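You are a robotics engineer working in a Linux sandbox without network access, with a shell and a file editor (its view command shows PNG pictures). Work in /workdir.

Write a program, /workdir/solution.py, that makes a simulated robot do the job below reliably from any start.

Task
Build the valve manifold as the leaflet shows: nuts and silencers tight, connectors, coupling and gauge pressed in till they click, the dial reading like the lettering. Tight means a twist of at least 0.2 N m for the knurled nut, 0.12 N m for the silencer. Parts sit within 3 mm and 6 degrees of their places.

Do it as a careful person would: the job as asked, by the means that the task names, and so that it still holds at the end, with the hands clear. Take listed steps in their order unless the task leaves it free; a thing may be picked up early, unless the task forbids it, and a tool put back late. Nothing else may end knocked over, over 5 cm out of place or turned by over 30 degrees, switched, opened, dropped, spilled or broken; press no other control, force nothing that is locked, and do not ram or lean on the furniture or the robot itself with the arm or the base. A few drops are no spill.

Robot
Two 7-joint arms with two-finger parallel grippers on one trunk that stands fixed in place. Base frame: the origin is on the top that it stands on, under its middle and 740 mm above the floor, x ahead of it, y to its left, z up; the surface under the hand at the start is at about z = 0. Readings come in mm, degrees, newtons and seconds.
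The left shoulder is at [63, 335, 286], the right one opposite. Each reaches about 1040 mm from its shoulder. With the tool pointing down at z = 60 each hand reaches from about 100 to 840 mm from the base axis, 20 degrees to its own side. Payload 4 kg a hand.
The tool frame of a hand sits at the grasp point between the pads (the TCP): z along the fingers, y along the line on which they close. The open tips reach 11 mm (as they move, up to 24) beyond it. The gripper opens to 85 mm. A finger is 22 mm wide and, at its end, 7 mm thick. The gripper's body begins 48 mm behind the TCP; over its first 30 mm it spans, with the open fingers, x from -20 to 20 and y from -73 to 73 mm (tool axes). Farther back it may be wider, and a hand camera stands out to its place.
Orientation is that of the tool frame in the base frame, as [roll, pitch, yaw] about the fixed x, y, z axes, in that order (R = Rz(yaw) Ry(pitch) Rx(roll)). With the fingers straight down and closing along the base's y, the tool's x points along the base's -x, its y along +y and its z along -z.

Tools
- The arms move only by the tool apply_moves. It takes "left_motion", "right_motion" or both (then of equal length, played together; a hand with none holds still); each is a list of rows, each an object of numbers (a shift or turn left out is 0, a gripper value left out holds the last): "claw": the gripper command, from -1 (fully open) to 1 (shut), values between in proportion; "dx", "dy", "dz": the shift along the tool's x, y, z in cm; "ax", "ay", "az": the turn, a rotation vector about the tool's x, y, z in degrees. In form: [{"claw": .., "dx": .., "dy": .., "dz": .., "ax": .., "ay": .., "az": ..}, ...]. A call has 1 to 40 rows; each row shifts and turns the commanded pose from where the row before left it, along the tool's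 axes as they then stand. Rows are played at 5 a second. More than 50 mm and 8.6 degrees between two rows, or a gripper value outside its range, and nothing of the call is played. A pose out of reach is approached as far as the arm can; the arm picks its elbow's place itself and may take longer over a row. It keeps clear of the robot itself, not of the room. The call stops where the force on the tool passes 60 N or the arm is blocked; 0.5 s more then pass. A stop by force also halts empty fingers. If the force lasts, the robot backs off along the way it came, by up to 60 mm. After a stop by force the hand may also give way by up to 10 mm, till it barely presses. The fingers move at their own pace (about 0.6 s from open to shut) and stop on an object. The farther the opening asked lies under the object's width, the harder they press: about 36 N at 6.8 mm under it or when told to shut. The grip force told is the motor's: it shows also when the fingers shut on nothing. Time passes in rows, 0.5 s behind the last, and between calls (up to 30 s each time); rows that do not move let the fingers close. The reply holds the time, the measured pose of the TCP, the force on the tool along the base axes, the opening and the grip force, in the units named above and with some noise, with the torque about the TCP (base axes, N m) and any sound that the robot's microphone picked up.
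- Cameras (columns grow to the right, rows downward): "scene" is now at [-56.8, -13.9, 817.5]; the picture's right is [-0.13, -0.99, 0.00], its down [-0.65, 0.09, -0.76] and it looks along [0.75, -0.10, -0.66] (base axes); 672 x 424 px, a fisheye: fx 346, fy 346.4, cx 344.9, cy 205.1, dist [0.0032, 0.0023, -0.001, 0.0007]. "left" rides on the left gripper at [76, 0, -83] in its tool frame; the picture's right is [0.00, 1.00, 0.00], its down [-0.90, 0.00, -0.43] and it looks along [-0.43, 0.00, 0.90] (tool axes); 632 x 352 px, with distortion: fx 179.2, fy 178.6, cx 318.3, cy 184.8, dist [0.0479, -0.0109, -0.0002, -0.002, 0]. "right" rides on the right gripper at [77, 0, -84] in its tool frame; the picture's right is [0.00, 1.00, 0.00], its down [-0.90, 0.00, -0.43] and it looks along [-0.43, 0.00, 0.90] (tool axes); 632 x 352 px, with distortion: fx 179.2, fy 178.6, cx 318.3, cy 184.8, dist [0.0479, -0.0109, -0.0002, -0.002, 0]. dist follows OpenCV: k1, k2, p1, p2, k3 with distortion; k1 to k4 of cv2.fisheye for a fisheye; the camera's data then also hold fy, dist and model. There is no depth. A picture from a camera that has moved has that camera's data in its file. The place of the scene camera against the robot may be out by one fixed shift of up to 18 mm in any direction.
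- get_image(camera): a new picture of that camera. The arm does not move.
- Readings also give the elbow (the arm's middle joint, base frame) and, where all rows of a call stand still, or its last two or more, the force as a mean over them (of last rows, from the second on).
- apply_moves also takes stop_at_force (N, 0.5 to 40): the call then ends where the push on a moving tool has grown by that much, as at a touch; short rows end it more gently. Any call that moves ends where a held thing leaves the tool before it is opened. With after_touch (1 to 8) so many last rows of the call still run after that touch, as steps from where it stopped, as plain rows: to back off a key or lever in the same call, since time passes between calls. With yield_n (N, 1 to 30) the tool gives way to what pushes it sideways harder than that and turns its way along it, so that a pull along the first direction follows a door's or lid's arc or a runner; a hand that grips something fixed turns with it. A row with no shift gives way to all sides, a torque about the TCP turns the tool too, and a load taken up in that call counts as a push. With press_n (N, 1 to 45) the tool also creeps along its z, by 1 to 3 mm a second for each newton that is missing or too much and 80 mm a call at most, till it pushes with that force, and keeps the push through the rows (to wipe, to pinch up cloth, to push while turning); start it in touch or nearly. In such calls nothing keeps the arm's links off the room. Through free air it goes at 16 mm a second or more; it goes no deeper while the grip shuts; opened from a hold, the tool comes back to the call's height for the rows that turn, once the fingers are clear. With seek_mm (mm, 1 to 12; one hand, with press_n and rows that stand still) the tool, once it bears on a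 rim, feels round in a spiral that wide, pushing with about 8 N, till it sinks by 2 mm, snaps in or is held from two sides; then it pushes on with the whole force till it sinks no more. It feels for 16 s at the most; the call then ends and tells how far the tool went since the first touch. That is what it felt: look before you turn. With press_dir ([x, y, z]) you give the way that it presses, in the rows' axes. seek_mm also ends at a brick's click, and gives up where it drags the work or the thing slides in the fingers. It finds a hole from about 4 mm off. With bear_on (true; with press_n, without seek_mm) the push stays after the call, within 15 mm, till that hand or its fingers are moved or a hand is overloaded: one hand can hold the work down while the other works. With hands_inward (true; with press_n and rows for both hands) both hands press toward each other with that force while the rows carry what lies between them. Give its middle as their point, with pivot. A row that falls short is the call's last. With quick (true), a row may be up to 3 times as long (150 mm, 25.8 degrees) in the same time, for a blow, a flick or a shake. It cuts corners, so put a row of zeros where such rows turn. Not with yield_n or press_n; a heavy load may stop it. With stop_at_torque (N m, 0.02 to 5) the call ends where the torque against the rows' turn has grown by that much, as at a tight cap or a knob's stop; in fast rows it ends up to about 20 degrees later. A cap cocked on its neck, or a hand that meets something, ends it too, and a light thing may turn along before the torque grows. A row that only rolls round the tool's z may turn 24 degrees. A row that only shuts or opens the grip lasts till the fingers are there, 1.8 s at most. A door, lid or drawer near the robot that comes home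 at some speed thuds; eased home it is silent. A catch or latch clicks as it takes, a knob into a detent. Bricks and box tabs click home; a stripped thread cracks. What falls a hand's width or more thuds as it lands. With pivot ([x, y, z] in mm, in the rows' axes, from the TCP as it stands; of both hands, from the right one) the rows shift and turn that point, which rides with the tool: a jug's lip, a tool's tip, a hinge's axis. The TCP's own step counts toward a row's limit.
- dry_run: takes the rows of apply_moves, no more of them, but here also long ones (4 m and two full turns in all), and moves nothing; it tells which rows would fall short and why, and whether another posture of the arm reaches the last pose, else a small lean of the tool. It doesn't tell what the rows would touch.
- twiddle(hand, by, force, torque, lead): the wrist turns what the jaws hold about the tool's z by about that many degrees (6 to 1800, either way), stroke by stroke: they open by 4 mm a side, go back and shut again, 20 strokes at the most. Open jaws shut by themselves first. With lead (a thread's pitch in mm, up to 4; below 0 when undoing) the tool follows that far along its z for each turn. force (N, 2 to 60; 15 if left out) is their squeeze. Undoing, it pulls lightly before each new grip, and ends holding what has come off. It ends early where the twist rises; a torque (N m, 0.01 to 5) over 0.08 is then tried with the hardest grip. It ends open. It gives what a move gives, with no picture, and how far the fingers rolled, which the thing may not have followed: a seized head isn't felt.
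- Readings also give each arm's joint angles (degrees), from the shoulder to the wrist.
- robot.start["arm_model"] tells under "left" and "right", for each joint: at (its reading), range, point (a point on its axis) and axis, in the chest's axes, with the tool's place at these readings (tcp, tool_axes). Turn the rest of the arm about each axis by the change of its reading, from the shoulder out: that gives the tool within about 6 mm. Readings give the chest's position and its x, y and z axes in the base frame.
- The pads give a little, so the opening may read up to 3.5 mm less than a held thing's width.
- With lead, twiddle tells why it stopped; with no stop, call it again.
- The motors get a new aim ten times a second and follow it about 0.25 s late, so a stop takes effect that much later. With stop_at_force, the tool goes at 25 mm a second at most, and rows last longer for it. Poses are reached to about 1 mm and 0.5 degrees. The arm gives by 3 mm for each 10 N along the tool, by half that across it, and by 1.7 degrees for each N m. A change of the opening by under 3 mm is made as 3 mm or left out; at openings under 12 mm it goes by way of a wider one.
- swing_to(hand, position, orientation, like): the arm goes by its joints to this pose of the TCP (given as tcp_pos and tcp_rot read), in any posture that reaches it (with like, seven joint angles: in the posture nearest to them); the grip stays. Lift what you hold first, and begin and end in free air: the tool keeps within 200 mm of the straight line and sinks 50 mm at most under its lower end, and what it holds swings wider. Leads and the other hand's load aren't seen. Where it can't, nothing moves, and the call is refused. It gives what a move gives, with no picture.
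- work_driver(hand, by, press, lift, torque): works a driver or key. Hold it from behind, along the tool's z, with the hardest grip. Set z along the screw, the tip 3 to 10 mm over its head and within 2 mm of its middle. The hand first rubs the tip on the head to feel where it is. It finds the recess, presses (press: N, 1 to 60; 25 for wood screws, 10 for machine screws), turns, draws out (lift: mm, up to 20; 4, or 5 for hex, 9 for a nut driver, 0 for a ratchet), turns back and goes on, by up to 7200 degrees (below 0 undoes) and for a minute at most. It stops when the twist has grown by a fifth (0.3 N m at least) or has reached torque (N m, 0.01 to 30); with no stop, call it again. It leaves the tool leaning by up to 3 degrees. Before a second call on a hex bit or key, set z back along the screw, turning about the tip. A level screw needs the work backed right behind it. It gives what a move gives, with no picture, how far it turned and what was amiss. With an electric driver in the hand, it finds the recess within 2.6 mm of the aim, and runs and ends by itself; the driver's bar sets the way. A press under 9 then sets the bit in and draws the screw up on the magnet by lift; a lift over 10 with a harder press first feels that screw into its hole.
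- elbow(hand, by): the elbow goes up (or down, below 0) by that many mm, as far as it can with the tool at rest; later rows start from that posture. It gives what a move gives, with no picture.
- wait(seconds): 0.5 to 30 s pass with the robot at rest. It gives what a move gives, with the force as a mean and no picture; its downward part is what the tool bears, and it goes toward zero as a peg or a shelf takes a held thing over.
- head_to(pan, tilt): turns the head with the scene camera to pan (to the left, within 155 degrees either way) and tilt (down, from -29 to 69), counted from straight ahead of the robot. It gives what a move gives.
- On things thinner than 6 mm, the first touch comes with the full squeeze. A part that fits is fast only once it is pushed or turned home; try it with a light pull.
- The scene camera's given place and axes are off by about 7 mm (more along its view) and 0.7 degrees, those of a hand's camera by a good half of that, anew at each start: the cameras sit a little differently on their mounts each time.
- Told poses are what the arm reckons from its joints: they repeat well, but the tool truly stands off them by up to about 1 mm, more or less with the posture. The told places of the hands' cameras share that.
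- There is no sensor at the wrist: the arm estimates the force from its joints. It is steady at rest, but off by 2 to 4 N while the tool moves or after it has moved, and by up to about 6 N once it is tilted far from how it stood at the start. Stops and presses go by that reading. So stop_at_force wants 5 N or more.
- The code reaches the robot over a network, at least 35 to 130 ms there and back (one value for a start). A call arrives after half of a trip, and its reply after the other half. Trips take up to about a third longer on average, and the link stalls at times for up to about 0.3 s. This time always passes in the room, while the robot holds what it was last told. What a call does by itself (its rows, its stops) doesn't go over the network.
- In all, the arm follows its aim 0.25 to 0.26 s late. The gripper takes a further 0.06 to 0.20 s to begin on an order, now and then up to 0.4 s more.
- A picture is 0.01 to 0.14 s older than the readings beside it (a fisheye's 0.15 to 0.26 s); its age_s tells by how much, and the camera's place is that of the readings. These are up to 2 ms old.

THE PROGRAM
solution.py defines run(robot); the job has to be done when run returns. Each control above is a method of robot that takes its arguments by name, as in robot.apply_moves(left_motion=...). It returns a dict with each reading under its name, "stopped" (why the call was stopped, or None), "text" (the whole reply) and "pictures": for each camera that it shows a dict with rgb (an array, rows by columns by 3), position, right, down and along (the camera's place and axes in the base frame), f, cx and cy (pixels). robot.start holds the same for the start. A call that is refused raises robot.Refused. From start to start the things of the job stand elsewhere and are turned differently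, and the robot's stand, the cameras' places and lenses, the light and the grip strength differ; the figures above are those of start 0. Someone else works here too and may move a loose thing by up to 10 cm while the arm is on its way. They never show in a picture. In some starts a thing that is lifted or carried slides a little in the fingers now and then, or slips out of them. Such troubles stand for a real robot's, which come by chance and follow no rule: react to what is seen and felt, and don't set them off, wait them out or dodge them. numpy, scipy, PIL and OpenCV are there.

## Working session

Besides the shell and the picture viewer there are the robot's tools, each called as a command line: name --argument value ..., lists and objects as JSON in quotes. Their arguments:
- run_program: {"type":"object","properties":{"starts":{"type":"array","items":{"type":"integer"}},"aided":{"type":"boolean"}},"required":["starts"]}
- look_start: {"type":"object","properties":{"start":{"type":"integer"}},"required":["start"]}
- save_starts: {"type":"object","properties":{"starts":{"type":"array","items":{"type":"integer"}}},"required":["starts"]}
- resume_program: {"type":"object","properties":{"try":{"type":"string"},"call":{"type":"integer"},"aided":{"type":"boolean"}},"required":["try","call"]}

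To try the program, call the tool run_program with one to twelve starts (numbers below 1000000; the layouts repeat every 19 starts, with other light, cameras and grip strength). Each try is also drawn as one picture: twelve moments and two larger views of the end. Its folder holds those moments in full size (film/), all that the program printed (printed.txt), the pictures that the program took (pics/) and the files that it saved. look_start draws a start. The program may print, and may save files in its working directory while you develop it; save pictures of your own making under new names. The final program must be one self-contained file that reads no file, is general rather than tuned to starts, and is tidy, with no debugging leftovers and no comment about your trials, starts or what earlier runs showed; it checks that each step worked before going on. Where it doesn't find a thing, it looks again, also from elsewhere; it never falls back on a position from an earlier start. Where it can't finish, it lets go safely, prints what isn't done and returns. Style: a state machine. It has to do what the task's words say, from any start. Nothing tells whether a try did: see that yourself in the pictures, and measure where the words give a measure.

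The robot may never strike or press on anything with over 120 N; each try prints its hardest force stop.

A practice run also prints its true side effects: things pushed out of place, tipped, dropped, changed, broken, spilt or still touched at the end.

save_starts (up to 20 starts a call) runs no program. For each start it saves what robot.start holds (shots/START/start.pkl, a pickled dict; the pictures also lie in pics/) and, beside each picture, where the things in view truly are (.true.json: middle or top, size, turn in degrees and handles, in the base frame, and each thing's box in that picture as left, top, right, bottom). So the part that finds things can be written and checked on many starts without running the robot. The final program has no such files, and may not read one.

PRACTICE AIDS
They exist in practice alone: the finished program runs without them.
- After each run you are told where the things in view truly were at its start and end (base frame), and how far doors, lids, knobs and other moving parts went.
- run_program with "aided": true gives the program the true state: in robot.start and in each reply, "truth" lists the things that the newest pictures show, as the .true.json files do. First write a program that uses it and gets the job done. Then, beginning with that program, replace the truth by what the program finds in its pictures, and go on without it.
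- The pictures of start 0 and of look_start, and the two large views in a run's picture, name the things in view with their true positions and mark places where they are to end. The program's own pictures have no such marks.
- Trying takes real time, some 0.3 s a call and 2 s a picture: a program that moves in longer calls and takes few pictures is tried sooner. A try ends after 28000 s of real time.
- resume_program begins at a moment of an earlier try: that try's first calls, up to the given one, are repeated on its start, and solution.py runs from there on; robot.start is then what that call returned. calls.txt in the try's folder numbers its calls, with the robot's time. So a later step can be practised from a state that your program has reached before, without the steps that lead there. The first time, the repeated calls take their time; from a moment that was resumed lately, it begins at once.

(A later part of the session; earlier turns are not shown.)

View /workdir/tmp/m.png

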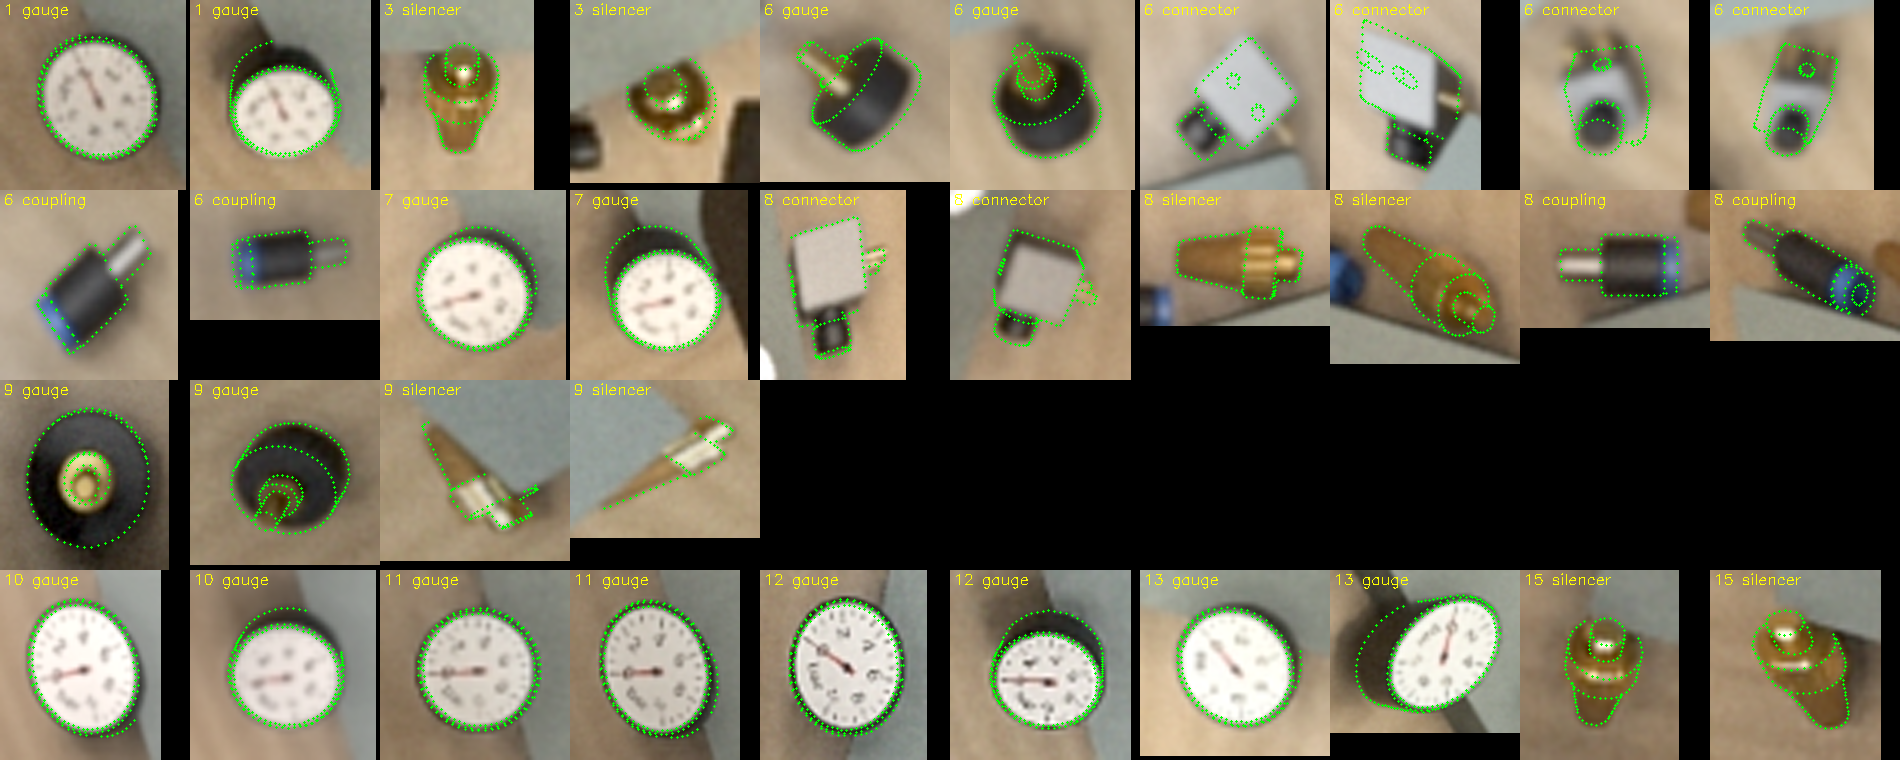

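```bash
cd /workdir; wc -l src/*.py; cat src/a_geometry.py src/b_models.py
```

```text
   304 src/a_geometry.py
    59 src/b_models.py
   231 src/c_vision.py
    17 src/cam.py
   133 src/d_arms.py
    36 src/e1.py
    62 src/e10.py
    82 src/e11.py
    43 src/e2.py
    28 src/e3.py
    20 src/e4.py
    21 src/e5.py
    15 src/e6.py
    60 src/e7.py
    58 src/e8.py
    67 src/e9.py
    84 src/e_rig.py
   120 src/explib.py
   179 src/f_search.py
    97 src/g_kinds.py
   150 src/g_plan.py
    82 src/g_sight.py
    80 src/h_bench.py
     2 src/x16.py
    23 src/xlib.py
  2053 total
import functools
import itertools
import math

import cv2
import numpy as np
from scipy.optimize import least_squares
from scipy.spatial import ConvexHull
from scipy.spatial.transform import Rotation

# ---------------------------------------------------------------------------
# Poses: 4 x 4 matrices, millimetres and degrees
# ---------------------------------------------------------------------------

UP = np.array([0., 0., 1.])
HERE = np.eye(4)
ARMS = ('left', 'right')


def vec(*v):
    return np.array(v, float)


def unit(v):
    return v / (np.linalg.norm(v, axis=-1, keepdims=True) + 1e-12)


def pose(p=(0, 0, 0), R=None):
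    T = np.eye(4)
    T[:3, 3] = p
    if R is not None:
        T[:3, :3] = R
    return T


def shift(x=0., y=0., z=0.):
    return pose((x, y, z))


def turn(axis, degrees):
    """Rotation about the axis 0, 1 or 2."""
    c, s = math.cos(math.radians(degrees)), math.sin(math.radians(degrees))
    i, j = (axis + 1) % 3, (axis + 2) % 3
    T = np.eye(4)
    T[i, i], T[i, j], T[j, i], T[j, j] = c, -s, s, c
    return T


def flat_pose(x, y, yaw, z=0.):
    return shift(x, y, z) @ turn(2, yaw)


def inverse(T):
    return pose(-T[:3, :3].T @ T[:3, 3], T[:3, :3].T)


def carry(T, points):
    return np.asarray(points, float) @ T[:3, :3].T + T[:3, 3]


def rotation(rotvec):
    return cv2.Rodrigues(np.radians(np.asarray(rotvec, float)))[0]


def rotvec(R):
    return Rotation.from_matrix(R).as_rotvec(degrees=True)


def nudged(T, delta):
    """T shifted and turned in its own axes by the six numbers of delta."""
    return T @ pose(delta[:3], rotation(delta[3:]))


def offset(A, B):
    """The six numbers that nudge A into B."""
    D = inverse(A) @ B
    return np.r_[D[:3, 3], rotvec(D[:3, :3])]


def moved(T, by):
    return shift(*by) @ T


def heading(T):
    return math.degrees(math.atan2(T[1, 0], T[0, 0]))


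def angle_between(a, b):
    return math.degrees(math.acos(float(np.clip(unit(a) @ unit(b), -1, 1))))


def tilt(T):
    return angle_between(T[:3, 2], UP)


def wrap(degrees):
    return (degrees + 180.) % 360. - 180.


def gap(A, B):
    """Distance and angle between two poses."""
    d = offset(A, B)
    return float(np.linalg.norm(d[:3])), float(np.linalg.norm(d[3:]))


def blend(A, B, t):
    R = A[:3, :3] @ rotation(t * rotvec(A[:3, :3].T @ B[:3, :3]))
    return pose(A[:3, 3] + t * (B[:3, 3] - A[:3, 3]), R)


def aligning(a, b):
    """The shortest rotation that takes direction a to direction b."""
    axis = np.cross(a, b)
    if np.linalg.norm(axis) < 1e-9:
        axis = np.cross(a, vec(1, 0, 0) if abs(a[0]) < .9 else vec(0, 1, 0))
    return rotation(unit(axis) * angle_between(a, b))


# ---------------------------------------------------------------------------
# Shapes: unions of convex solids, with marks on their faces
# ---------------------------------------------------------------------------

class Solid:
    """A convex solid lofted through rings of equally many points."""

    def __init__(self, rings, colour, frame=None):
        rings = np.array(rings, float)
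        if frame is not None:
            rings = carry(frame, rings)
        self.colour, self.rings = colour, rings
        self.corners = rings.reshape(-1, 3)
        self.middle = self.corners.mean(0)
        self.radius = np.linalg.norm(self.corners - self.middle, axis=1).max()
        after = np.roll(rings, -1, 1)
        sides = unit(np.cross(after[:-1] - rings[:-1] + after[1:] - rings[1:], rings[1:] - rings[:-1]))
        top = unit(np.cross(rings[-1] - rings[-1].mean(0), after[-1] - rings[-1].mean(0)).sum(0))
        n = rings.shape[1]
        self.bands = np.concatenate([np.tile(-top, (1, n, 1)), sides, np.tile(top, (1, n, 1))])
        self.normals = np.concatenate([sides.reshape(-1, 3), [-top, top]])
        self.levels = (self.corners @ self.normals.T).max(0)

    def edges(self):
        """Both ends of every edge and the normals of the two faces that meet in it."""
        rings, bands = self.rings, self.bands
        round_edges = rings, np.roll(rings, -1, 1), bands[:-1], bands[1:]
        long_edges = rings[:-1], rings[1:], np.roll(bands[1:-1], 1, 1), bands[1:-1]
        return [np.concatenate([a.reshape(-1, 3), b.reshape(-1, 3)]) for a, b in zip(round_edges, long_edges)]

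    def surface(self, spacing):
        """Points spread over the faces, with their normals and areas."""
        rings = np.concatenate([self.rings[:1] * 0 + self.rings[0].mean(0), self.rings,
                                self.rings[:1] * 0 + self.rings[-1].mean(0)])
        after = np.roll(rings, -1, 1)
        samples = []
        for a, b, c, d, normal in zip(*(v.reshape(-1, 3) for v in (rings[:-1], after[:-1], rings[1:], after[1:],
                                                                   self.bands))):
            wide, long = np.linalg.norm([b - a, d - c], axis=1), np.linalg.norm(c + d - a - b) / 2
            rows = max(round(long / spacing), 1)
            for v in (np.arange(rows) + .5) / rows:
                width = wide[0] + v * (wide[1] - wide[0])
                count = max(round(width / spacing), 1)
                u = (np.arange(count)[:, None] + .5) / count
                points = (1 - v) * (a + u * (b - a)) + v * (c + u * (d - c))
                samples.append(np.c_[points, np.tile(np.r_[normal, width * long / rows / count], (count, 1))])
        return thinned(np.concatenate(samples), spacing)

    def distance(self, points):
        """Signed distance; somewhat too small off the edges."""
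        return (points @ self.normals.T - self.levels).max(-1)

    def entry(self, origin, rays):
        """Multiples of the rays at which they enter the solid (inf for a miss)."""
        slope = rays @ self.normals.T
        slope[np.abs(slope) < 1e-9] = 1e-9
        t = (self.levels - self.normals @ origin) / slope
        near = np.where(slope < 0, t, -np.inf).max(1)
        far = np.where(slope > 0, t, np.inf).min(1)
        return np.where((near < far) & (far > 0), near, np.inf)


def thinned(samples, spacing):
    """Merges surface samples that lie close together and face the same way."""
    cells = np.c_[np.floor(samples[:, :3] / spacing + .37), np.round(samples[:, 3:6] * 1.4)]
    _, group = np.unique(cells, axis=0, return_inverse=True)
    area = samples[:, 6] + 1e-6
    sums = np.stack([np.bincount(group.ravel(), samples[:, k] * area) for k in range(6)], 1)
    total = np.bincount(group.ravel(), area)
    return np.c_[sums[:, :3] / total[:, None], unit(sums[:, 3:]), total]


def block(x, y, z, colour, corner=0., bevel=0., frame=None):
    """A box over the ranges x, y and z, with rounded upright edges and bevelled ends."""
    def ring(height, inset):
        r = max(corner - inset, .05) if corner else 0.
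        points = []
        for k, (sx, sy) in enumerate(((1, 1), (-1, 1), (-1, -1), (1, -1))):
            cx, cy = x[sx > 0] - sx * (r + inset), y[sy > 0] - sy * (r + inset)
            for a in np.radians(90 * k + (np.linspace(0, 90, 4) if corner else vec(45))):
                points.append((cx + r * math.cos(a), cy + r * math.sin(a), height))
        return points
    steps = [(z[0], 0.), (z[1], 0.)]
    if bevel:
        steps = [(z[0], bevel), (z[0] + bevel, 0.), (z[1] - bevel, 0.), (z[1], bevel)]
    return Solid([ring(*step) for step in steps], colour, frame)


def turned(profile, colour, frame=None, sides=20):
    """A solid of revolution about z through (height, radius) pairs."""
    a = np.arange(sides) * 2 * np.pi / sides
    grow = 2 / (1 + math.cos(math.pi / sides))
    return Solid([np.c_[grow * r * np.cos(a), grow * r * np.sin(a), np.full(sides, z)] for z, r in profile],
                 colour, frame)


def prism(outline, x, colour, frame=None):
    """The convex hull of points in the y-z plane, drawn out over the range x."""
    hull = cv2.convexHull(np.array(outline, np.float32))[:, 0]
    return Solid([np.c_[np.full(len(hull), end), hull] for end in x], colour, frame)


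class Mark:
    """A hole or a spot: a disc or a rectangle in the x-y plane of a frame."""

    def __init__(self, frame, outline, colour):
        self.frame, self.outline, self.colour = frame, np.array(outline, float), colour

    def edges(self):
        ring = carry(self.frame, np.c_[self.outline, np.zeros(len(self.outline))])
        normal = np.tile(self.frame[:3, 2], (len(ring), 1))
        return [ring, np.roll(ring, -1, 0), normal, normal]

    def covers(self, points):
        local = np.abs(carry(inverse(self.frame), points))
        return ((local < np.r_[self.outline.max(0), .5]).all(1)
                & (np.hypot(*local[:, :2].T) < np.hypot(*self.outline[0])))


def disc(frame, diameter, colour='black'):
    a = np.arange(16) * np.pi / 8
    return Mark(frame, .51 * diameter * np.c_[np.cos(a), np.sin(a)], colour)


def slot(frame, length, width):
    return Mark(frame, vec((1, 1), (-1, 1), (-1, -1), (1, -1)) * (length / 2, width / 2), 'black')


class Shape:
    """Solids and marks, with samples of their edges and surfaces."""

    def __init__(self, solids, marks=(), spacing=2.5):
        self.solids, self.marks = list(solids), list(marks)
        self.corners = np.concatenate([s.corners for s in self.solids])
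        self.low, self.high = self.corners.min(0), self.corners.max(0)
        self.middle = (self.low + self.high) / 2
        self.radius = np.linalg.norm(self.corners - self.middle, axis=1).max()
        samples = []
        for index, piece in enumerate(self.solids + self.marks):
            a, b, first, second = piece.edges()
            length = np.linalg.norm(b - a, axis=1)
            count = np.maximum(np.round(length / spacing), 1).astype(int)
            k = np.repeat(np.arange(len(a)), count)
            t = np.concatenate([(np.arange(c) + .5) / c for c in count])[:, None]
            weight = np.minimum(length / count / spacing, 1.)[k]
            samples.append(np.c_[a[k] + t * (b - a)[k], unit(b - a)[k], first[k], second[k], weight,
                                 np.full(len(k), index)])
        samples = np.concatenate(samples)
        samples = samples[samples[:, 12] > .2]
        self.points, self.tangents, self.first, self.second = np.split(samples[:, :12], 4, axis=1)
        self.weights, self.piece = samples[:, 12], samples[:, 13].astype(int)
        self.is_mark = self.piece >= len(self.solids)
        self.is_crease = (self.first * self.second).sum(1) < .5
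        self.spacing = spacing

    def skin(self):
        """Points of the outer surface with their normals, areas and colours."""
        samples = [solid.surface(1.4 * self.spacing) for solid in self.solids]
        colours = np.concatenate([[s.colour] * len(points) for s, points in zip(self.solids, samples)]).astype('U8')
        samples = np.concatenate(samples)
        outside = self.distance(samples[:, :3] + .6 * samples[:, 3:6]) > 0
        samples, colours = samples[outside], colours[outside]
        for mark in self.marks:
            colours[mark.covers(samples[:, :3])] = mark.colour
        return samples[:, :3], samples[:, 3:6], samples[:, 6], colours

    def distance(self, points):
        return np.min([s.distance(points) for s in self.solids], axis=0)

    def entry(self, origin, rays):
        """Nearest entry of each ray and the index of the solid that it meets."""
        t = np.full((len(self.solids), len(rays)), np.inf)
        directions = unit(rays)
        for i, solid in enumerate(self.solids):
            to_middle = solid.middle - origin
            near = np.flatnonzero(to_middle @ to_middle - (directions @ to_middle) ** 2 < solid.radius ** 2)
            if len(near):
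                t[i, near] = solid.entry(origin, rays[near])
        return t.min(0), t.argmin(0)


def joined(bodies, spacing):
    """One shape made of several (shape, pose) bodies."""
    return Shape([Solid(s.rings, s.colour, T) for shape, T in bodies for s in shape.solids],
                 [Mark(T @ m.frame, m.outline, m.colour) for shape, T in bodies for m in shape.marks], spacing)


# ---------------------------------------------------------------------------
# The things of the job. Every frame has z up and its front toward -y.
# ---------------------------------------------------------------------------

PLATE_TOP, TRAY_TOP, STUD_TOP, DIAL = 28., 22., 96.5, 25.5
STUDS = (-58., 0., 58.)
COLUMNS = (-60.8, 0., 60.8)
FORWARD = turn(0, 90)
FLIPPED = turn(0, 180)


def hole(x, y, z, diameter, colour='black'):
    return disc(shift(x, y, z), diameter, colour)


def rod(low, high, radius, colour, frame=None, sides=20):
    return turned([(low, radius), (high, radius)], colour, frame, sides)


PLATE = Shape([block((-130, 130), (-55, 55), (0, PLATE_TOP), 'metal', corner=1)]
              + [rod(PLATE_TOP, 86, 4.7, 'brass', shift(x, 22), 12) for x in STUDS]
              + [rod(86, STUD_TOP, 3.9, 'brass', shift(x, 22), 12) for x in STUDS]
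              + [rod(PLATE_TOP, 39.5, 2.2, 'metal', shift(x, 35), 8) for x in STUDS],
              [hole(x, 30, PLATE_TOP, 14) for x in (-110.7, 110.7)] + [hole(x, 9, PLATE_TOP, 4.8) for x in STUDS]
              + [hole(-105, -30, PLATE_TOP, 9.8), hole(105, -30, PLATE_TOP, 11.7)], spacing=3.5)
VALVE_TRAY = Shape([block((-90, 90), (-130, 130), (0, TRAY_TOP), 'tray', corner=1)], spacing=6)
FITTING_TRAY = Shape(VALVE_TRAY.solids,
                     [hole(x, 33.5, TRAY_TOP, d) for x, d in zip(COLUMNS, (12.8, 12.8, 11.2))]
                     + [hole(0, 97.5, TRAY_TOP, 9)] + [slot(shift(x, -30.3, TRAY_TOP), 17, 4.8) for x in COLUMNS],
                     spacing=6)

SEAL = Shape([block((-16, 16), (-21, 21), (0, 4), 'red', corner=3)],
             [disc(side @ shift(0, y, 2), d, 'none') for side in (shift(z=2), shift(z=2) @ FLIPPED)
              for y, d in ((0, 11.2), (-13, 6), (13, 6))], spacing=2)
BODY = Shape([block((-16, 16), (-21, 21), (0, 22), 'blue', corner=1),
              rod(22, 28.5, 2, 'metal', shift(0, 13), 8), rod(21, 31, 5, 'brass', shift(z=11.3) @ FORWARD, 12)],
             [hole(0, 0, 22, 12.4), disc(FLIPPED, 12)], spacing=2)
COIL = Shape([block((-15, 15), (-18, 20), (0, 31.6), 'black', corner=3),
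              block((-15, 15), (-50, -18), (0, 12), 'black', corner=1)],
             [hole(0, 0, 31.6, 10.6), hole(-6, -36, 12, 5), hole(6, -36, 12, 5)], spacing=2)
NUT = Shape([rod(0, 13, 12.8, 'metal')], [hole(0, 0, 13, 9.7), disc(FLIPPED, 9.6)], spacing=2)
CONNECTOR = Shape([block((-12, 12), (-12, 12), (0, 26), 'grey', corner=1.5, bevel=.8),
                   rod(12, 16, 5.5, 'black', shift(z=14) @ FORWARD, 12),
                   rod(16, 25.6, 7.4, 'black', shift(z=14) @ FORWARD, 12),
                   rod(26, 27, 3, 'brass', sides=12)]
                  + [rod(-9, 0, 2, 'brass', shift(x), 8) for x in (-6, 6)], spacing=2)
SILENCER = Shape([rod(0, 10.7, 11.3, 'brass'), turned([(10.7, 9.8), (35.6, 5.5)], 'bronze'), rod(-8, 0, 5, 'brass')],
                 spacing=2)
COUPLING = Shape([rod(0, 20, 9, 'black'), rod(20, 24, 8.4, 'blue'), rod(-13, 0, 4.6, 'metal', sides=12)],
                 [hole(0, 0, 24, 8)], spacing=2)
GAUGE = Shape([turned([(6.5, 19.3), (24, 20), (DIAL, 19.3)], 'black', sides=28), rod(0, 6.5, 7, 'brass', sides=12),
               rod(-14, 0, 4, 'brass', sides=12)], [hole(0, 0, DIAL, 36, 'white')], spacing=2)

LEANING = shift(z=4) @ turn(0, 60)
LEAFLET = Shape([block((-210, 210), (0, 300), (-3, 0), 'paper', frame=LEANING),
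                 block((-210, 210), (5, 190), (0, 3), 'paper')], spacing=20)
WALL = Shape([block((-1500, 1500), (0, 200), (0, 1500), 'wall')], spacing=500)
```

```bash
cd /workdir; cat src/c_vision.py src/d_arms.py src/e_rig.py
```

```text
# ---------------------------------------------------------------------------
# Pictures and the fitting of shapes to their edges
# ---------------------------------------------------------------------------

MOUNT_ERROR = vec(5, 5, 6, .6, .6, .6)


class View:
    """One picture with its camera; mount holds the corrections of the cameras' told poses."""

    def __init__(self, camera, picture, mounts, tools, widths, limbs):
        self.camera, self.mounts, self.tools, self.widths, self.limbs = camera, mounts, tools, widths, limbs
        self.rgb = np.asarray(picture['rgb'])
        self.rows, self.columns = self.rgb.shape[:2]
        u, _, v = np.linalg.svd(np.c_[picture['right'], picture['down'], picture['along']])
        self.told = pose(picture['position'], u @ v)
        self.focal = vec(picture['f'], picture.get('fy', picture['f']))
        self.centre = vec(picture['cx'], picture['cy'])
        self.dist = np.zeros(5)
        self.dist[:len(picture.get('dist', []))] = picture.get('dist', [])
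        self.fisheye = picture.get('model') == 'fisheye'
        self.cache = {}

    @property
    def pose(self):
        return self.told @ self.mounts[self.camera]

    @property
    def eye(self):
        return self.pose[:3, 3]

    @property
    def tones(self):
        """The picture on a scale that keeps edges between dark faces."""
        if 'tones' not in self.cache:
            self.cache['tones'] = cv2.GaussianBlur(np.sqrt(self.rgb.astype(np.float32) + 8), (0, 0), .6)
        return self.cache['tones']

    def lens(self, Q):
        """Pixels of points given in the camera's own axes."""
        depth = np.maximum(Q[..., 2], 1e-3)
        x, y = Q[..., 0] / depth, Q[..., 1] / depth
        r2 = x * x + y * y
        if self.fisheye:
            r = np.sqrt(r2) + 1e-9
            a = np.arctan(r)
            s = a * np.polyval(np.r_[self.dist[3::-1], 1.], a * a) / r
            return np.stack([x * s, y * s], -1) * self.focal + self.centre
        k1, k2, p1, p2, k3 = self.dist
        r2 = np.minimum(r2, 4.5)
        s = 1 + r2 * (k1 + r2 * (k2 + r2 * k3))
        xy = [x * s + 2 * p1 * x * y + p2 * (r2 + 2 * x * x), y * s + p1 * (r2 + 2 * y * y) + 2 * p2 * x * y]
        return np.stack(xy, -1) * self.focal + self.centre

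    def project(self, points):
        return self.lens(carry(inverse(self.pose), points))

    def rays(self, pixels):
        K = np.array([[self.focal[0], 0, self.centre[0]], [0, self.focal[1], self.centre[1]], [0, 0, 1]])
        pixels = np.asarray(pixels, float).reshape(-1, 1, 2)
        if self.fisheye:
            xy = cv2.fisheye.undistortPoints(pixels, K, self.dist[:4])
        else:
            xy = cv2.undistortPoints(pixels, K, self.dist)
        return unit(np.c_[xy.reshape(-1, 2), np.ones(len(pixels))]) @ self.pose[:3, :3].T

    def on_level(self, pixels, z):
        rays = self.rays(pixels)
        return self.eye + rays * ((z - self.eye[2]) / np.minimum(rays[:, 2:], -1e-3))

    def within(self, pixels, margin=3):
        return ((pixels > margin) & (pixels < vec(self.columns, self.rows) - 1 - margin)).all(-1)

    def hands(self):
        """The two grippers as they stood for this picture."""
        return [(hand_shape(round(self.widths[arm])), self.tools[arm]) for arm in ARMS]


def sample(image, pixels):
    """Bilinear samples of an image at an array of pixels."""
    flat = np.asarray(pixels, np.float32).reshape(-1, 2)
    padded = np.resize(flat, ((len(flat) // 512 + 1) * 512, 2)) if len(flat) else np.zeros((512, 2), np.float32)
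    values = cv2.remap(image, padded.reshape(-1, 512, 2), None, cv2.INTER_LINEAR, borderMode=cv2.BORDER_REPLICATE)
    return values.reshape(len(padded), -1)[:len(flat)].reshape(np.shape(pixels)[:-1] + image.shape[2:])


def hidden(eye, points, bodies, slack=1.):
    """Which of the points lie behind one of the (shape, pose) bodies."""
    result = np.zeros(len(points), bool)
    if not len(points):
        return result
    reach = np.linalg.norm(points - eye, axis=1)
    directions = (points - eye) / reach[:, None]
    for shape, T in bodies:
        to_middle = carry(T, shape.middle) - eye
        along = np.clip(directions @ to_middle, 0, reach)
        near = np.linalg.norm(directions * along[:, None] - to_middle, axis=1) < shape.radius
        near = np.flatnonzero(near & ~result)
        if len(near):
            t, _ = shape.entry(carry(inverse(T), eye), directions[near] @ T[:3, :3])
            result[near] = (t > 0) & (t < reach[near] - slack)
    return result


def visible_edges(view, shape, T, others):
    """Indices of the shape's edge samples that the view shows, and which of them are outlines."""
    eye = carry(inverse(T), view.eye)
    to_eye = unit(eye - shape.points)
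    first, second = (shape.first * to_eye).sum(1), (shape.second * to_eye).sum(1)
    outline = (first > 0) != (second > 0)
    crease = shape.is_crease & (first > 0) & (second > 0)
    keep = np.where(shape.is_mark, first > .25, outline | crease)
    keep &= np.abs((shape.tangents * to_eye).sum(1)) < .95
    index = np.flatnonzero(keep)
    points = carry(T, shape.points[index])
    inside = view.within(view.project(points)) & (points[:, 2] > -1.5)
    index, points = index[inside], points[inside]
    lifted = points + (.25 * (shape.first + shape.second)[index]) @ T[:3, :3].T
    shown = ~hidden(view.eye, lifted, [(shape, T)] + list(others), .5)
    return index[shown], outline[index[shown]]


def find_edges(view, pixels, normals, reach):
    """Offsets along the normals to the likeliest edges of the picture, with their strengths."""
    steps = np.arange(-reach - 1.5, reach + 1.6, .5)
    along = normals[:, ::-1] * vec(1, -1)
    line = pixels[:, None] + steps[None, :, None] * normals[:, None]
    profile = sum(sample(view.tones, line + k * along[:, None]) for k in (-1, 0, 1)) / 3
    slope = np.linalg.norm(profile[:, 2:] - profile[:, :-2], axis=2)
    left, middle, right = slope[:, :-2], slope[:, 1:-1], slope[:, 2:]
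    places = steps[2:-2]
    peak = (middle >= left) & (middle > right) & (middle > .22)
    merit = np.where(peak, np.sqrt(middle) * np.exp(-.5 * (places / (.8 * reach)) ** 2), 0)
    rows, best = np.arange(len(pixels)), merit.argmax(1)
    a, b, c = left[rows, best], middle[rows, best], right[rows, best]
    fine = np.clip(.25 * (a - c) / np.minimum(a - 2 * b + c, -1e-6), -.3, .3)
    return places[best] + fine, np.where(merit[rows, best] > 0, b, 0.)


class Fit:
    """A shape whose pose is sought, in the room or (with a holder) in that hand's tool frame.

    sigma is the expected error of T: shifts along and turns about the axes of that frame.
    """

    def __init__(self, shape, T, sigma, holder=None):
        self.shape, self.pose, self.prior, self.holder = shape, T, T, holder
        self.sigma = np.asarray(sigma, float)
        self.match = self.seen = 0.

    def stiffness(self):
        axes = np.kron(np.eye(2), self.pose[:3, :3])
        return axes.T @ np.diag(self.sigma ** -2) @ axes

    def in_room(self, view):
        return view.tools[self.holder] @ self.pose if self.holder else self.pose


def edge_equations(view, fit, index, reach):
    """Residuals in pixels, weights, and derivatives by the shape's pose and by the camera's."""
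    shape = fit.shape
    M = inverse(view.pose) @ fit.in_room(view)
    P = shape.points[index]
    Q = carry(M, P)
    pixels = view.lens(Q)
    J = np.stack([(view.lens(Q + .01 * e) - pixels) / .01 for e in np.eye(3)], -1)
    tangents = np.einsum('nij,nj->ni', J, shape.tangents[index] @ M[:3, :3].T)
    normals = unit(tangents[:, ::-1] * vec(1, -1))
    residual, strength = find_edges(view, pixels, normals, reach)
    by_q = np.einsum('ni,nij->nj', normals, J)
    by_p = by_q @ M[:3, :3]
    by_shape = np.c_[by_p, np.radians(np.cross(P, by_p))]
    by_camera = -np.c_[by_q, np.radians(np.cross(Q, by_q))]
    length = shape.weights[index] * np.minimum(np.linalg.norm(tangents, axis=1), 1.5)
    return residual, length, np.minimum(strength, 1.), by_shape, by_camera


def refine(fits, views, others=(), reaches=(5, 3, 2, 1.5, 1.5), cameras=()):
    """Draws the shapes' edges onto those of the pictures; the mounts of the named cameras are corrected along."""
    size = 6 * (len(fits) + len(cameras))
    shown = {}
    for step, reach in enumerate(reaches):
        H, g = np.zeros((size, size)), np.zeros(size)
        for i, fit in enumerate(fits):
            matched = total = 0.
            for k, view in enumerate(views):
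                if step % 2 == 0:
                    rest = [(f.shape, f.in_room(view)) for f in fits if f is not fit]
                    rest += list(others) + view.hands()
                    shown[i, k] = visible_edges(view, fit.shape, fit.in_room(view), rest)
                index, outline = shown[i, k]
                if len(index) < 4:
                    continue
                r, length, strength, by_shape, by_camera = edge_equations(view, fit, index, reach)
                length = length * np.where(outline | fit.shape.is_mark[index], 1., .4)
                w = length * strength / (1 + (r / (.35 * reach)) ** 2) ** 2
                matched += (length * (strength > 0) * (np.abs(r) < 1.)).sum()
                total += length.sum()
                slots, J = np.arange(6 * i, 6 * i + 6), by_shape
                if view.camera in cameras:
                    first = 6 * (len(fits) + cameras.index(view.camera))
                    slots, J = np.r_[slots, first:first + 6], np.c_[by_shape, by_camera]
                H[np.ix_(slots, slots)] += J.T @ (J * w[:, None])
                g[slots] += J.T @ (w * r)
            fit.seen, fit.match = total, matched / max(total, 1e-6)
        pulls = [(offset(f.pose, f.prior), f.stiffness()) for f in fits]
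        pulls += [(offset(views[0].mounts[n], HERE), np.diag(MOUNT_ERROR ** -2)) for n in cameras]
        for i, (pull, stiffness) in enumerate(pulls):
            H[6 * i:6 * i + 6, 6 * i:6 * i + 6] += stiffness
            g[6 * i:6 * i + 6] += stiffness @ pull
        delta = np.linalg.solve(H, g)
        for i, fit in enumerate(fits):
            fit.pose = nudged(fit.pose, delta[6 * i:6 * i + 6])
        for i, name in enumerate(cameras, len(fits)):
            views[0].mounts[name] = nudged(views[0].mounts[name], delta[6 * i:6 * i + 6])
    return fits


def fit_mount(views, fit, sightings, others):
    """Corrects a hand camera's mount from pictures of one shape; sightings are its poses as each alone shows it."""
    camera, mounts, corners = views[0].camera, views[0].mounts, fit.shape.solids[0].corners
    pixels = [view.project(carry(T, corners)) for view, T in zip(views, sightings)]

    def errors(x):
        mounts[camera], fit.pose = nudged(HERE, x[:6] * MOUNT_ERROR), fit.prior @ flat_pose(*x[6:])
        misses = [view.project(carry(fit.pose, corners)) - seen for view, seen in zip(views, pixels)]
        return np.r_[np.ravel(misses) / 3, x[:6]]
    errors(least_squares(errors, np.zeros(9), loss='soft_l1').x)
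    refine([fit], views, others, (5, 4, 3, 3, 2, 2, 1.5, 1.5, 1.5), [camera])


# ---------------------------------------------------------------------------
# The robot's own build: gripper, joints, and the parts that stand still
# ---------------------------------------------------------------------------

UPPER_ARM, FOREARM, WRIST = 420.8, 314.4, 309.5
SHOULDERS = {'left': vec(60, 330, 286), 'right': vec(60, -330, 286)}
SENSES = {'left': vec(-1, 1, 1, 1, 1, 1, 1), 'right': vec(1, 1, -1, 1, -1, 1, -1)}
JOINT_LOW, JOINT_HIGH = vec(-175, -126, -175, 2, -175, -117, -175), vec(175, 126, 175, 145, 175, 117, 175)
CAMERA = vec(76, 0, -83)
PAD_HALF, PAD_LENGTH, FULL_OPENING = 11., 38., 85.
HALF_TURN = np.diag([-1., -1., 1.])


def tip_reach(width):
    """How far the fingertips stand beyond the TCP at this opening."""
    return 11 + .94 * (math.sqrt(57.15 ** 2 - (min(width, FULL_OPENING) / 2 - 4.9) ** 2) - 43.04)


def finger_solids(width):
    tip, y = tip_reach(width), width / 2
    solids = []
    for side in (np.eye(4), turn(2, 180)):
        knuckle = [(y, tip - 38), (y + 14, tip - 37), (y + 31, tip - 44), (y + 32, tip - 52),
                   (62 + y / 7, -64 - y / 2.3), (56 + y / 7, -72 - y / 2.3), (8, -86), (8, -72)]
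        solids += [block((-PAD_HALF, PAD_HALF), (y, y + 7), (tip - PAD_LENGTH, tip), 'hand', frame=side),
                   prism([(y + 7, tip - 5), (y + 13.5, tip - 9), (y + 13.5, tip - 40), (y + 7, tip - 40)],
                         (-10, 10), 'hand', side),
                   prism(knuckle, (-15, 15), 'hand', side)]
    return solids + [prism([(-20, -48), (20, -48), (40, -80), (-40, -80)], (-20, 20), 'hand')]


@functools.lru_cache(maxsize=None)
def hand_shape(width):
    return Shape(finger_solids(width), spacing=4)


@functools.lru_cache(maxsize=None)
def finger_points(width):
    """Points over the fingers, their links and the palm."""
    shape = hand_shape(width)
    return np.concatenate([shape.corners, shape.points, shape.skin[0]])


def balls(radius, *centres):
    return [(*centre, radius) for centre in centres]


HAND_BALLS = np.array(
    balls(22, *[(0, y, -82) for y in (-22, 0, 22)])
    + balls(41, *[(0, 0, z) for z in range(-118, -260, -22)])
    + balls(13, *[(-45, y, z) for y in (-8, 8) for z in (-91, -109)])
    + balls(13, *[(x, y, z) for x, z in ((72, -91), (88, -98), (80, -106), (64, -102)) for y in (-6, 6)])
    + balls(10, (52, 0, -110), (42, 0, -116))
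    + balls(21, *[(x, y, -151) for x in (46, 68) for y in (-25, 0, 25)])
    + balls(50, (0, 0, -280)) + balls(66, (0, 0, -WRIST)), float)


@functools.lru_cache(maxsize=None)
def finger_balls(width):
    """A few balls that hold the fingers, for paths through free air."""
    tip, y = tip_reach(width), width / 2
    return np.array([ball for s in (-1, 1) for ball in
                     balls(14, (0, s * (y + 6), tip - 9), (0, s * (y + 6), tip - 27))
                     + balls(21, (0, s * (y + 16), tip - 49), (0, s * 50, -76))] + balls(26, (0, 0, -68)), float)


TRUNK = Shape([rod(0, 25, 52, 'robot'), block((-40, 76), (-27, 27), (60, 108), 'robot'), rod(0, 100, 36, 'robot'),
               Solid([[(x + dx, y, z) for x, y in ((25, 25), (-25, 25), (-25, -25), (25, -25))]
                      for dx, z in ((-15, 100), (-85, 850))], 'robot')]
              + [rod(0, 340, 52, 'robot', shift(*SHOULDERS[arm][:2]), 12) for arm in ARMS], spacing=20)


def joint_turn(axis, degrees):
    return turn(axis, degrees)[:3, :3]


def forward(arm, joints):
    """Elbow, wrist and tool pose at these joint angles."""
    a = SENSES[arm] * joints
    R = joint_turn(2, a[0]) @ joint_turn(1, a[1])
    elbow = SHOULDERS[arm] + UPPER_ARM * R[:, 2]
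    R = R @ joint_turn(2, a[2]) @ joint_turn(1, a[3])
    wrist = elbow + FOREARM * R[:, 2]
    R = R @ joint_turn(2, a[4]) @ joint_turn(1, a[5]) @ joint_turn(2, a[6]) @ HALF_TURN
    return elbow, wrist, pose(wrist + WRIST * R[:, 2], R)


def stretch(arm, T):
    """Distance from the shoulder to the wrist."""
    return float(np.linalg.norm(T[:3, 3] - WRIST * T[:3, 2] - SHOULDERS[arm]))


def joints_for(arm, T, swivel=0., slack=1.5):
    """Joint angles for a tool pose with the elbow up and swivelled sideways, or None."""
    reach = T[:3, 3] - WRIST * T[:3, 2] - SHOULDERS[arm]
    length = math.sqrt(reach @ reach)
    if not 200 < length < UPPER_ARM + FOREARM - 8 or math.hypot(*reach[:2]) < 80:
        return None
    line = reach / length
    along = (UPPER_ARM ** 2 - FOREARM ** 2 + length ** 2) / (2 * length)
    upward = unit(UP - line[2] * line)
    sideways = unit(vec(-line[1], line[0], 0))
    elbow = along * line + math.sqrt(UPPER_ARM ** 2 - along ** 2) * (
        math.cos(math.radians(swivel)) * upward + math.sin(math.radians(swivel)) * sideways)
    sign = 1. if elbow[:2] @ line[:2] >= 0 else -1.
    a = np.zeros(7)
    a[0] = math.degrees(math.atan2(sign * elbow[1], sign * elbow[0]))
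    a[1] = sign * math.degrees(math.acos(min(elbow[2] / UPPER_ARM, 1.)))
    R = joint_turn(2, a[0]) @ joint_turn(1, a[1])
    x, y, z = (reach - elbow) @ R / FOREARM
    a[2], a[3] = math.degrees(math.atan2(y, x)), math.degrees(math.acos(min(z, 1.)))
    M = (R @ joint_turn(2, a[2]) @ joint_turn(1, a[3])).T @ T[:3, :3] @ HALF_TURN
    a[4:] = np.degrees([math.atan2(M[1, 2], M[0, 2]), math.acos(min(M[2, 2], 1.)), math.atan2(M[2, 1], -M[2, 0])])
    if abs(a[4]) > 110:
        a[4:] = wrap(a[4] + 180), -a[5], wrap(a[6] + 180)
    joints = SENSES[arm] * a
    return joints if (joints > JOINT_LOW + slack).all() and (joints < JOINT_HIGH - slack).all() else None


def link_balls(arm, joints):
    """Balls that hold the upper arm and the forearm."""
    elbow, wrist, _ = forward(arm, joints)
    upper = SHOULDERS[arm] + np.linspace(.35, 1, 6)[:, None] * (elbow - SHOULDERS[arm])
    lower = elbow + np.linspace(.15, .85, 5)[:, None] * (wrist - elbow)
    return np.r_[np.c_[upper, np.full(6, 64.)], np.c_[lower, np.full(5, 56.)]]


def hand_balls(T, width=None):
    """Balls that hold a hand at this pose; with an opening, its fingers too."""
    local = HAND_BALLS if width is None else np.r_[HAND_BALLS, finger_balls(round(width))]
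    return np.c_[carry(T, local[:, :3]), local[:, 3]]


# ---------------------------------------------------------------------------
# The link to the robot
# ---------------------------------------------------------------------------

STILL = {'dz': 0.}


def claw(width):
    return float(np.clip(1 - 2 * width / FULL_OPENING, -1, 1))


def row(delta):
    """A row of apply_moves from a shift in millimetres and a rotation vector."""
    return dict(zip(('dx', 'dy', 'dz', 'ax', 'ay', 'az'), map(float, np.r_[delta[:3] / 10, delta[3:]])))


class Rig:
    """Keeps the newest readings and the commanded tool poses."""

    def __init__(self, robot):
        self.robot, self.readings = robot, dict(robot.start)
        self.mounts = {camera: np.eye(4) for camera in ARMS + ('scene',)}
        self.aims = {arm: self.tool(arm) for arm in ARMS}

    def call(self, control, **arguments):
        reply = getattr(self.robot, control)(**arguments)
        self.readings.update(reply)
        return reply

    def tool(self, arm):
        angles = self.readings[arm + '_tcp_rot']
        return pose(self.readings[arm + '_tcp_pos'], Rotation.from_euler('xyz', angles, degrees=True).as_matrix())

    def joints(self, arm):
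        return np.array(self.readings[arm + '_joint angles'], float)

    def width(self, arm):
        return float(self.readings[arm + '_gripper_width'])

    def force(self, arm):
        return np.array(self.readings[arm + '_wrist_force'], float)

    def limbs(self, arm, fingers=True):
        """Balls that hold an arm with its hand."""
        return np.r_[link_balls(arm, self.joints(arm)), hand_balls(self.tool(arm), self.width(arm) if fingers else None)]

    def look(self, camera):
        picture = self.call('get_image', camera=camera)['pictures'][camera]
        limbs = [link_balls(arm, self.joints(arm)) if arm == camera else self.limbs(arm, False) for arm in ARMS]
        return View(camera, picture, self.mounts, {arm: self.tool(arm) for arm in ARMS},
                    {arm: self.width(arm) for arm in ARMS}, np.concatenate(limbs))

    def play(self, arm, rows, **guards):
        return self.call('apply_moves', **{arm + '_motion': rows}, **guards)

    def rows_to(self, arm, goal, step):
        start = self.aims[arm]
        distance, angle = gap(start, goal)
        count = max(math.ceil(distance / step), math.ceil(angle / 8), 1)
        stations = [blend(start, goal, k / count) for k in range(count + 1)]
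        return [row(offset(a, b)) for a, b in zip(stations, stations[1:])]

    def move(self, arm, goal, step=45., settle=False, **guards):
        """A straight move; tells whether it ran to its end."""
        rows = self.rows_to(arm, goal, step) + [STILL] * settle
        for first in range(0, len(rows), 40):
            if self.play(arm, rows[first:first + 40], **guards)['stopped']:
                self.aims[arm] = self.tool(arm)
                return False
        self.aims[arm] = goal
        return True

    def swing(self, arm, goal, joints):
        angles = Rotation.from_matrix(goal[:3, :3]).as_euler('xyz', degrees=True)
        reply = self.call('swing_to', hand=arm, position=goal[:3, 3].tolist(), orientation=angles.tolist(),
                          like=joints.tolist())
        self.aims[arm] = self.tool(arm) if reply['stopped'] else goal
        return not reply['stopped']

    def grip(self, arm, width):
        self.play(arm, [{'claw': claw(width)}])
        return self.width(arm)
```

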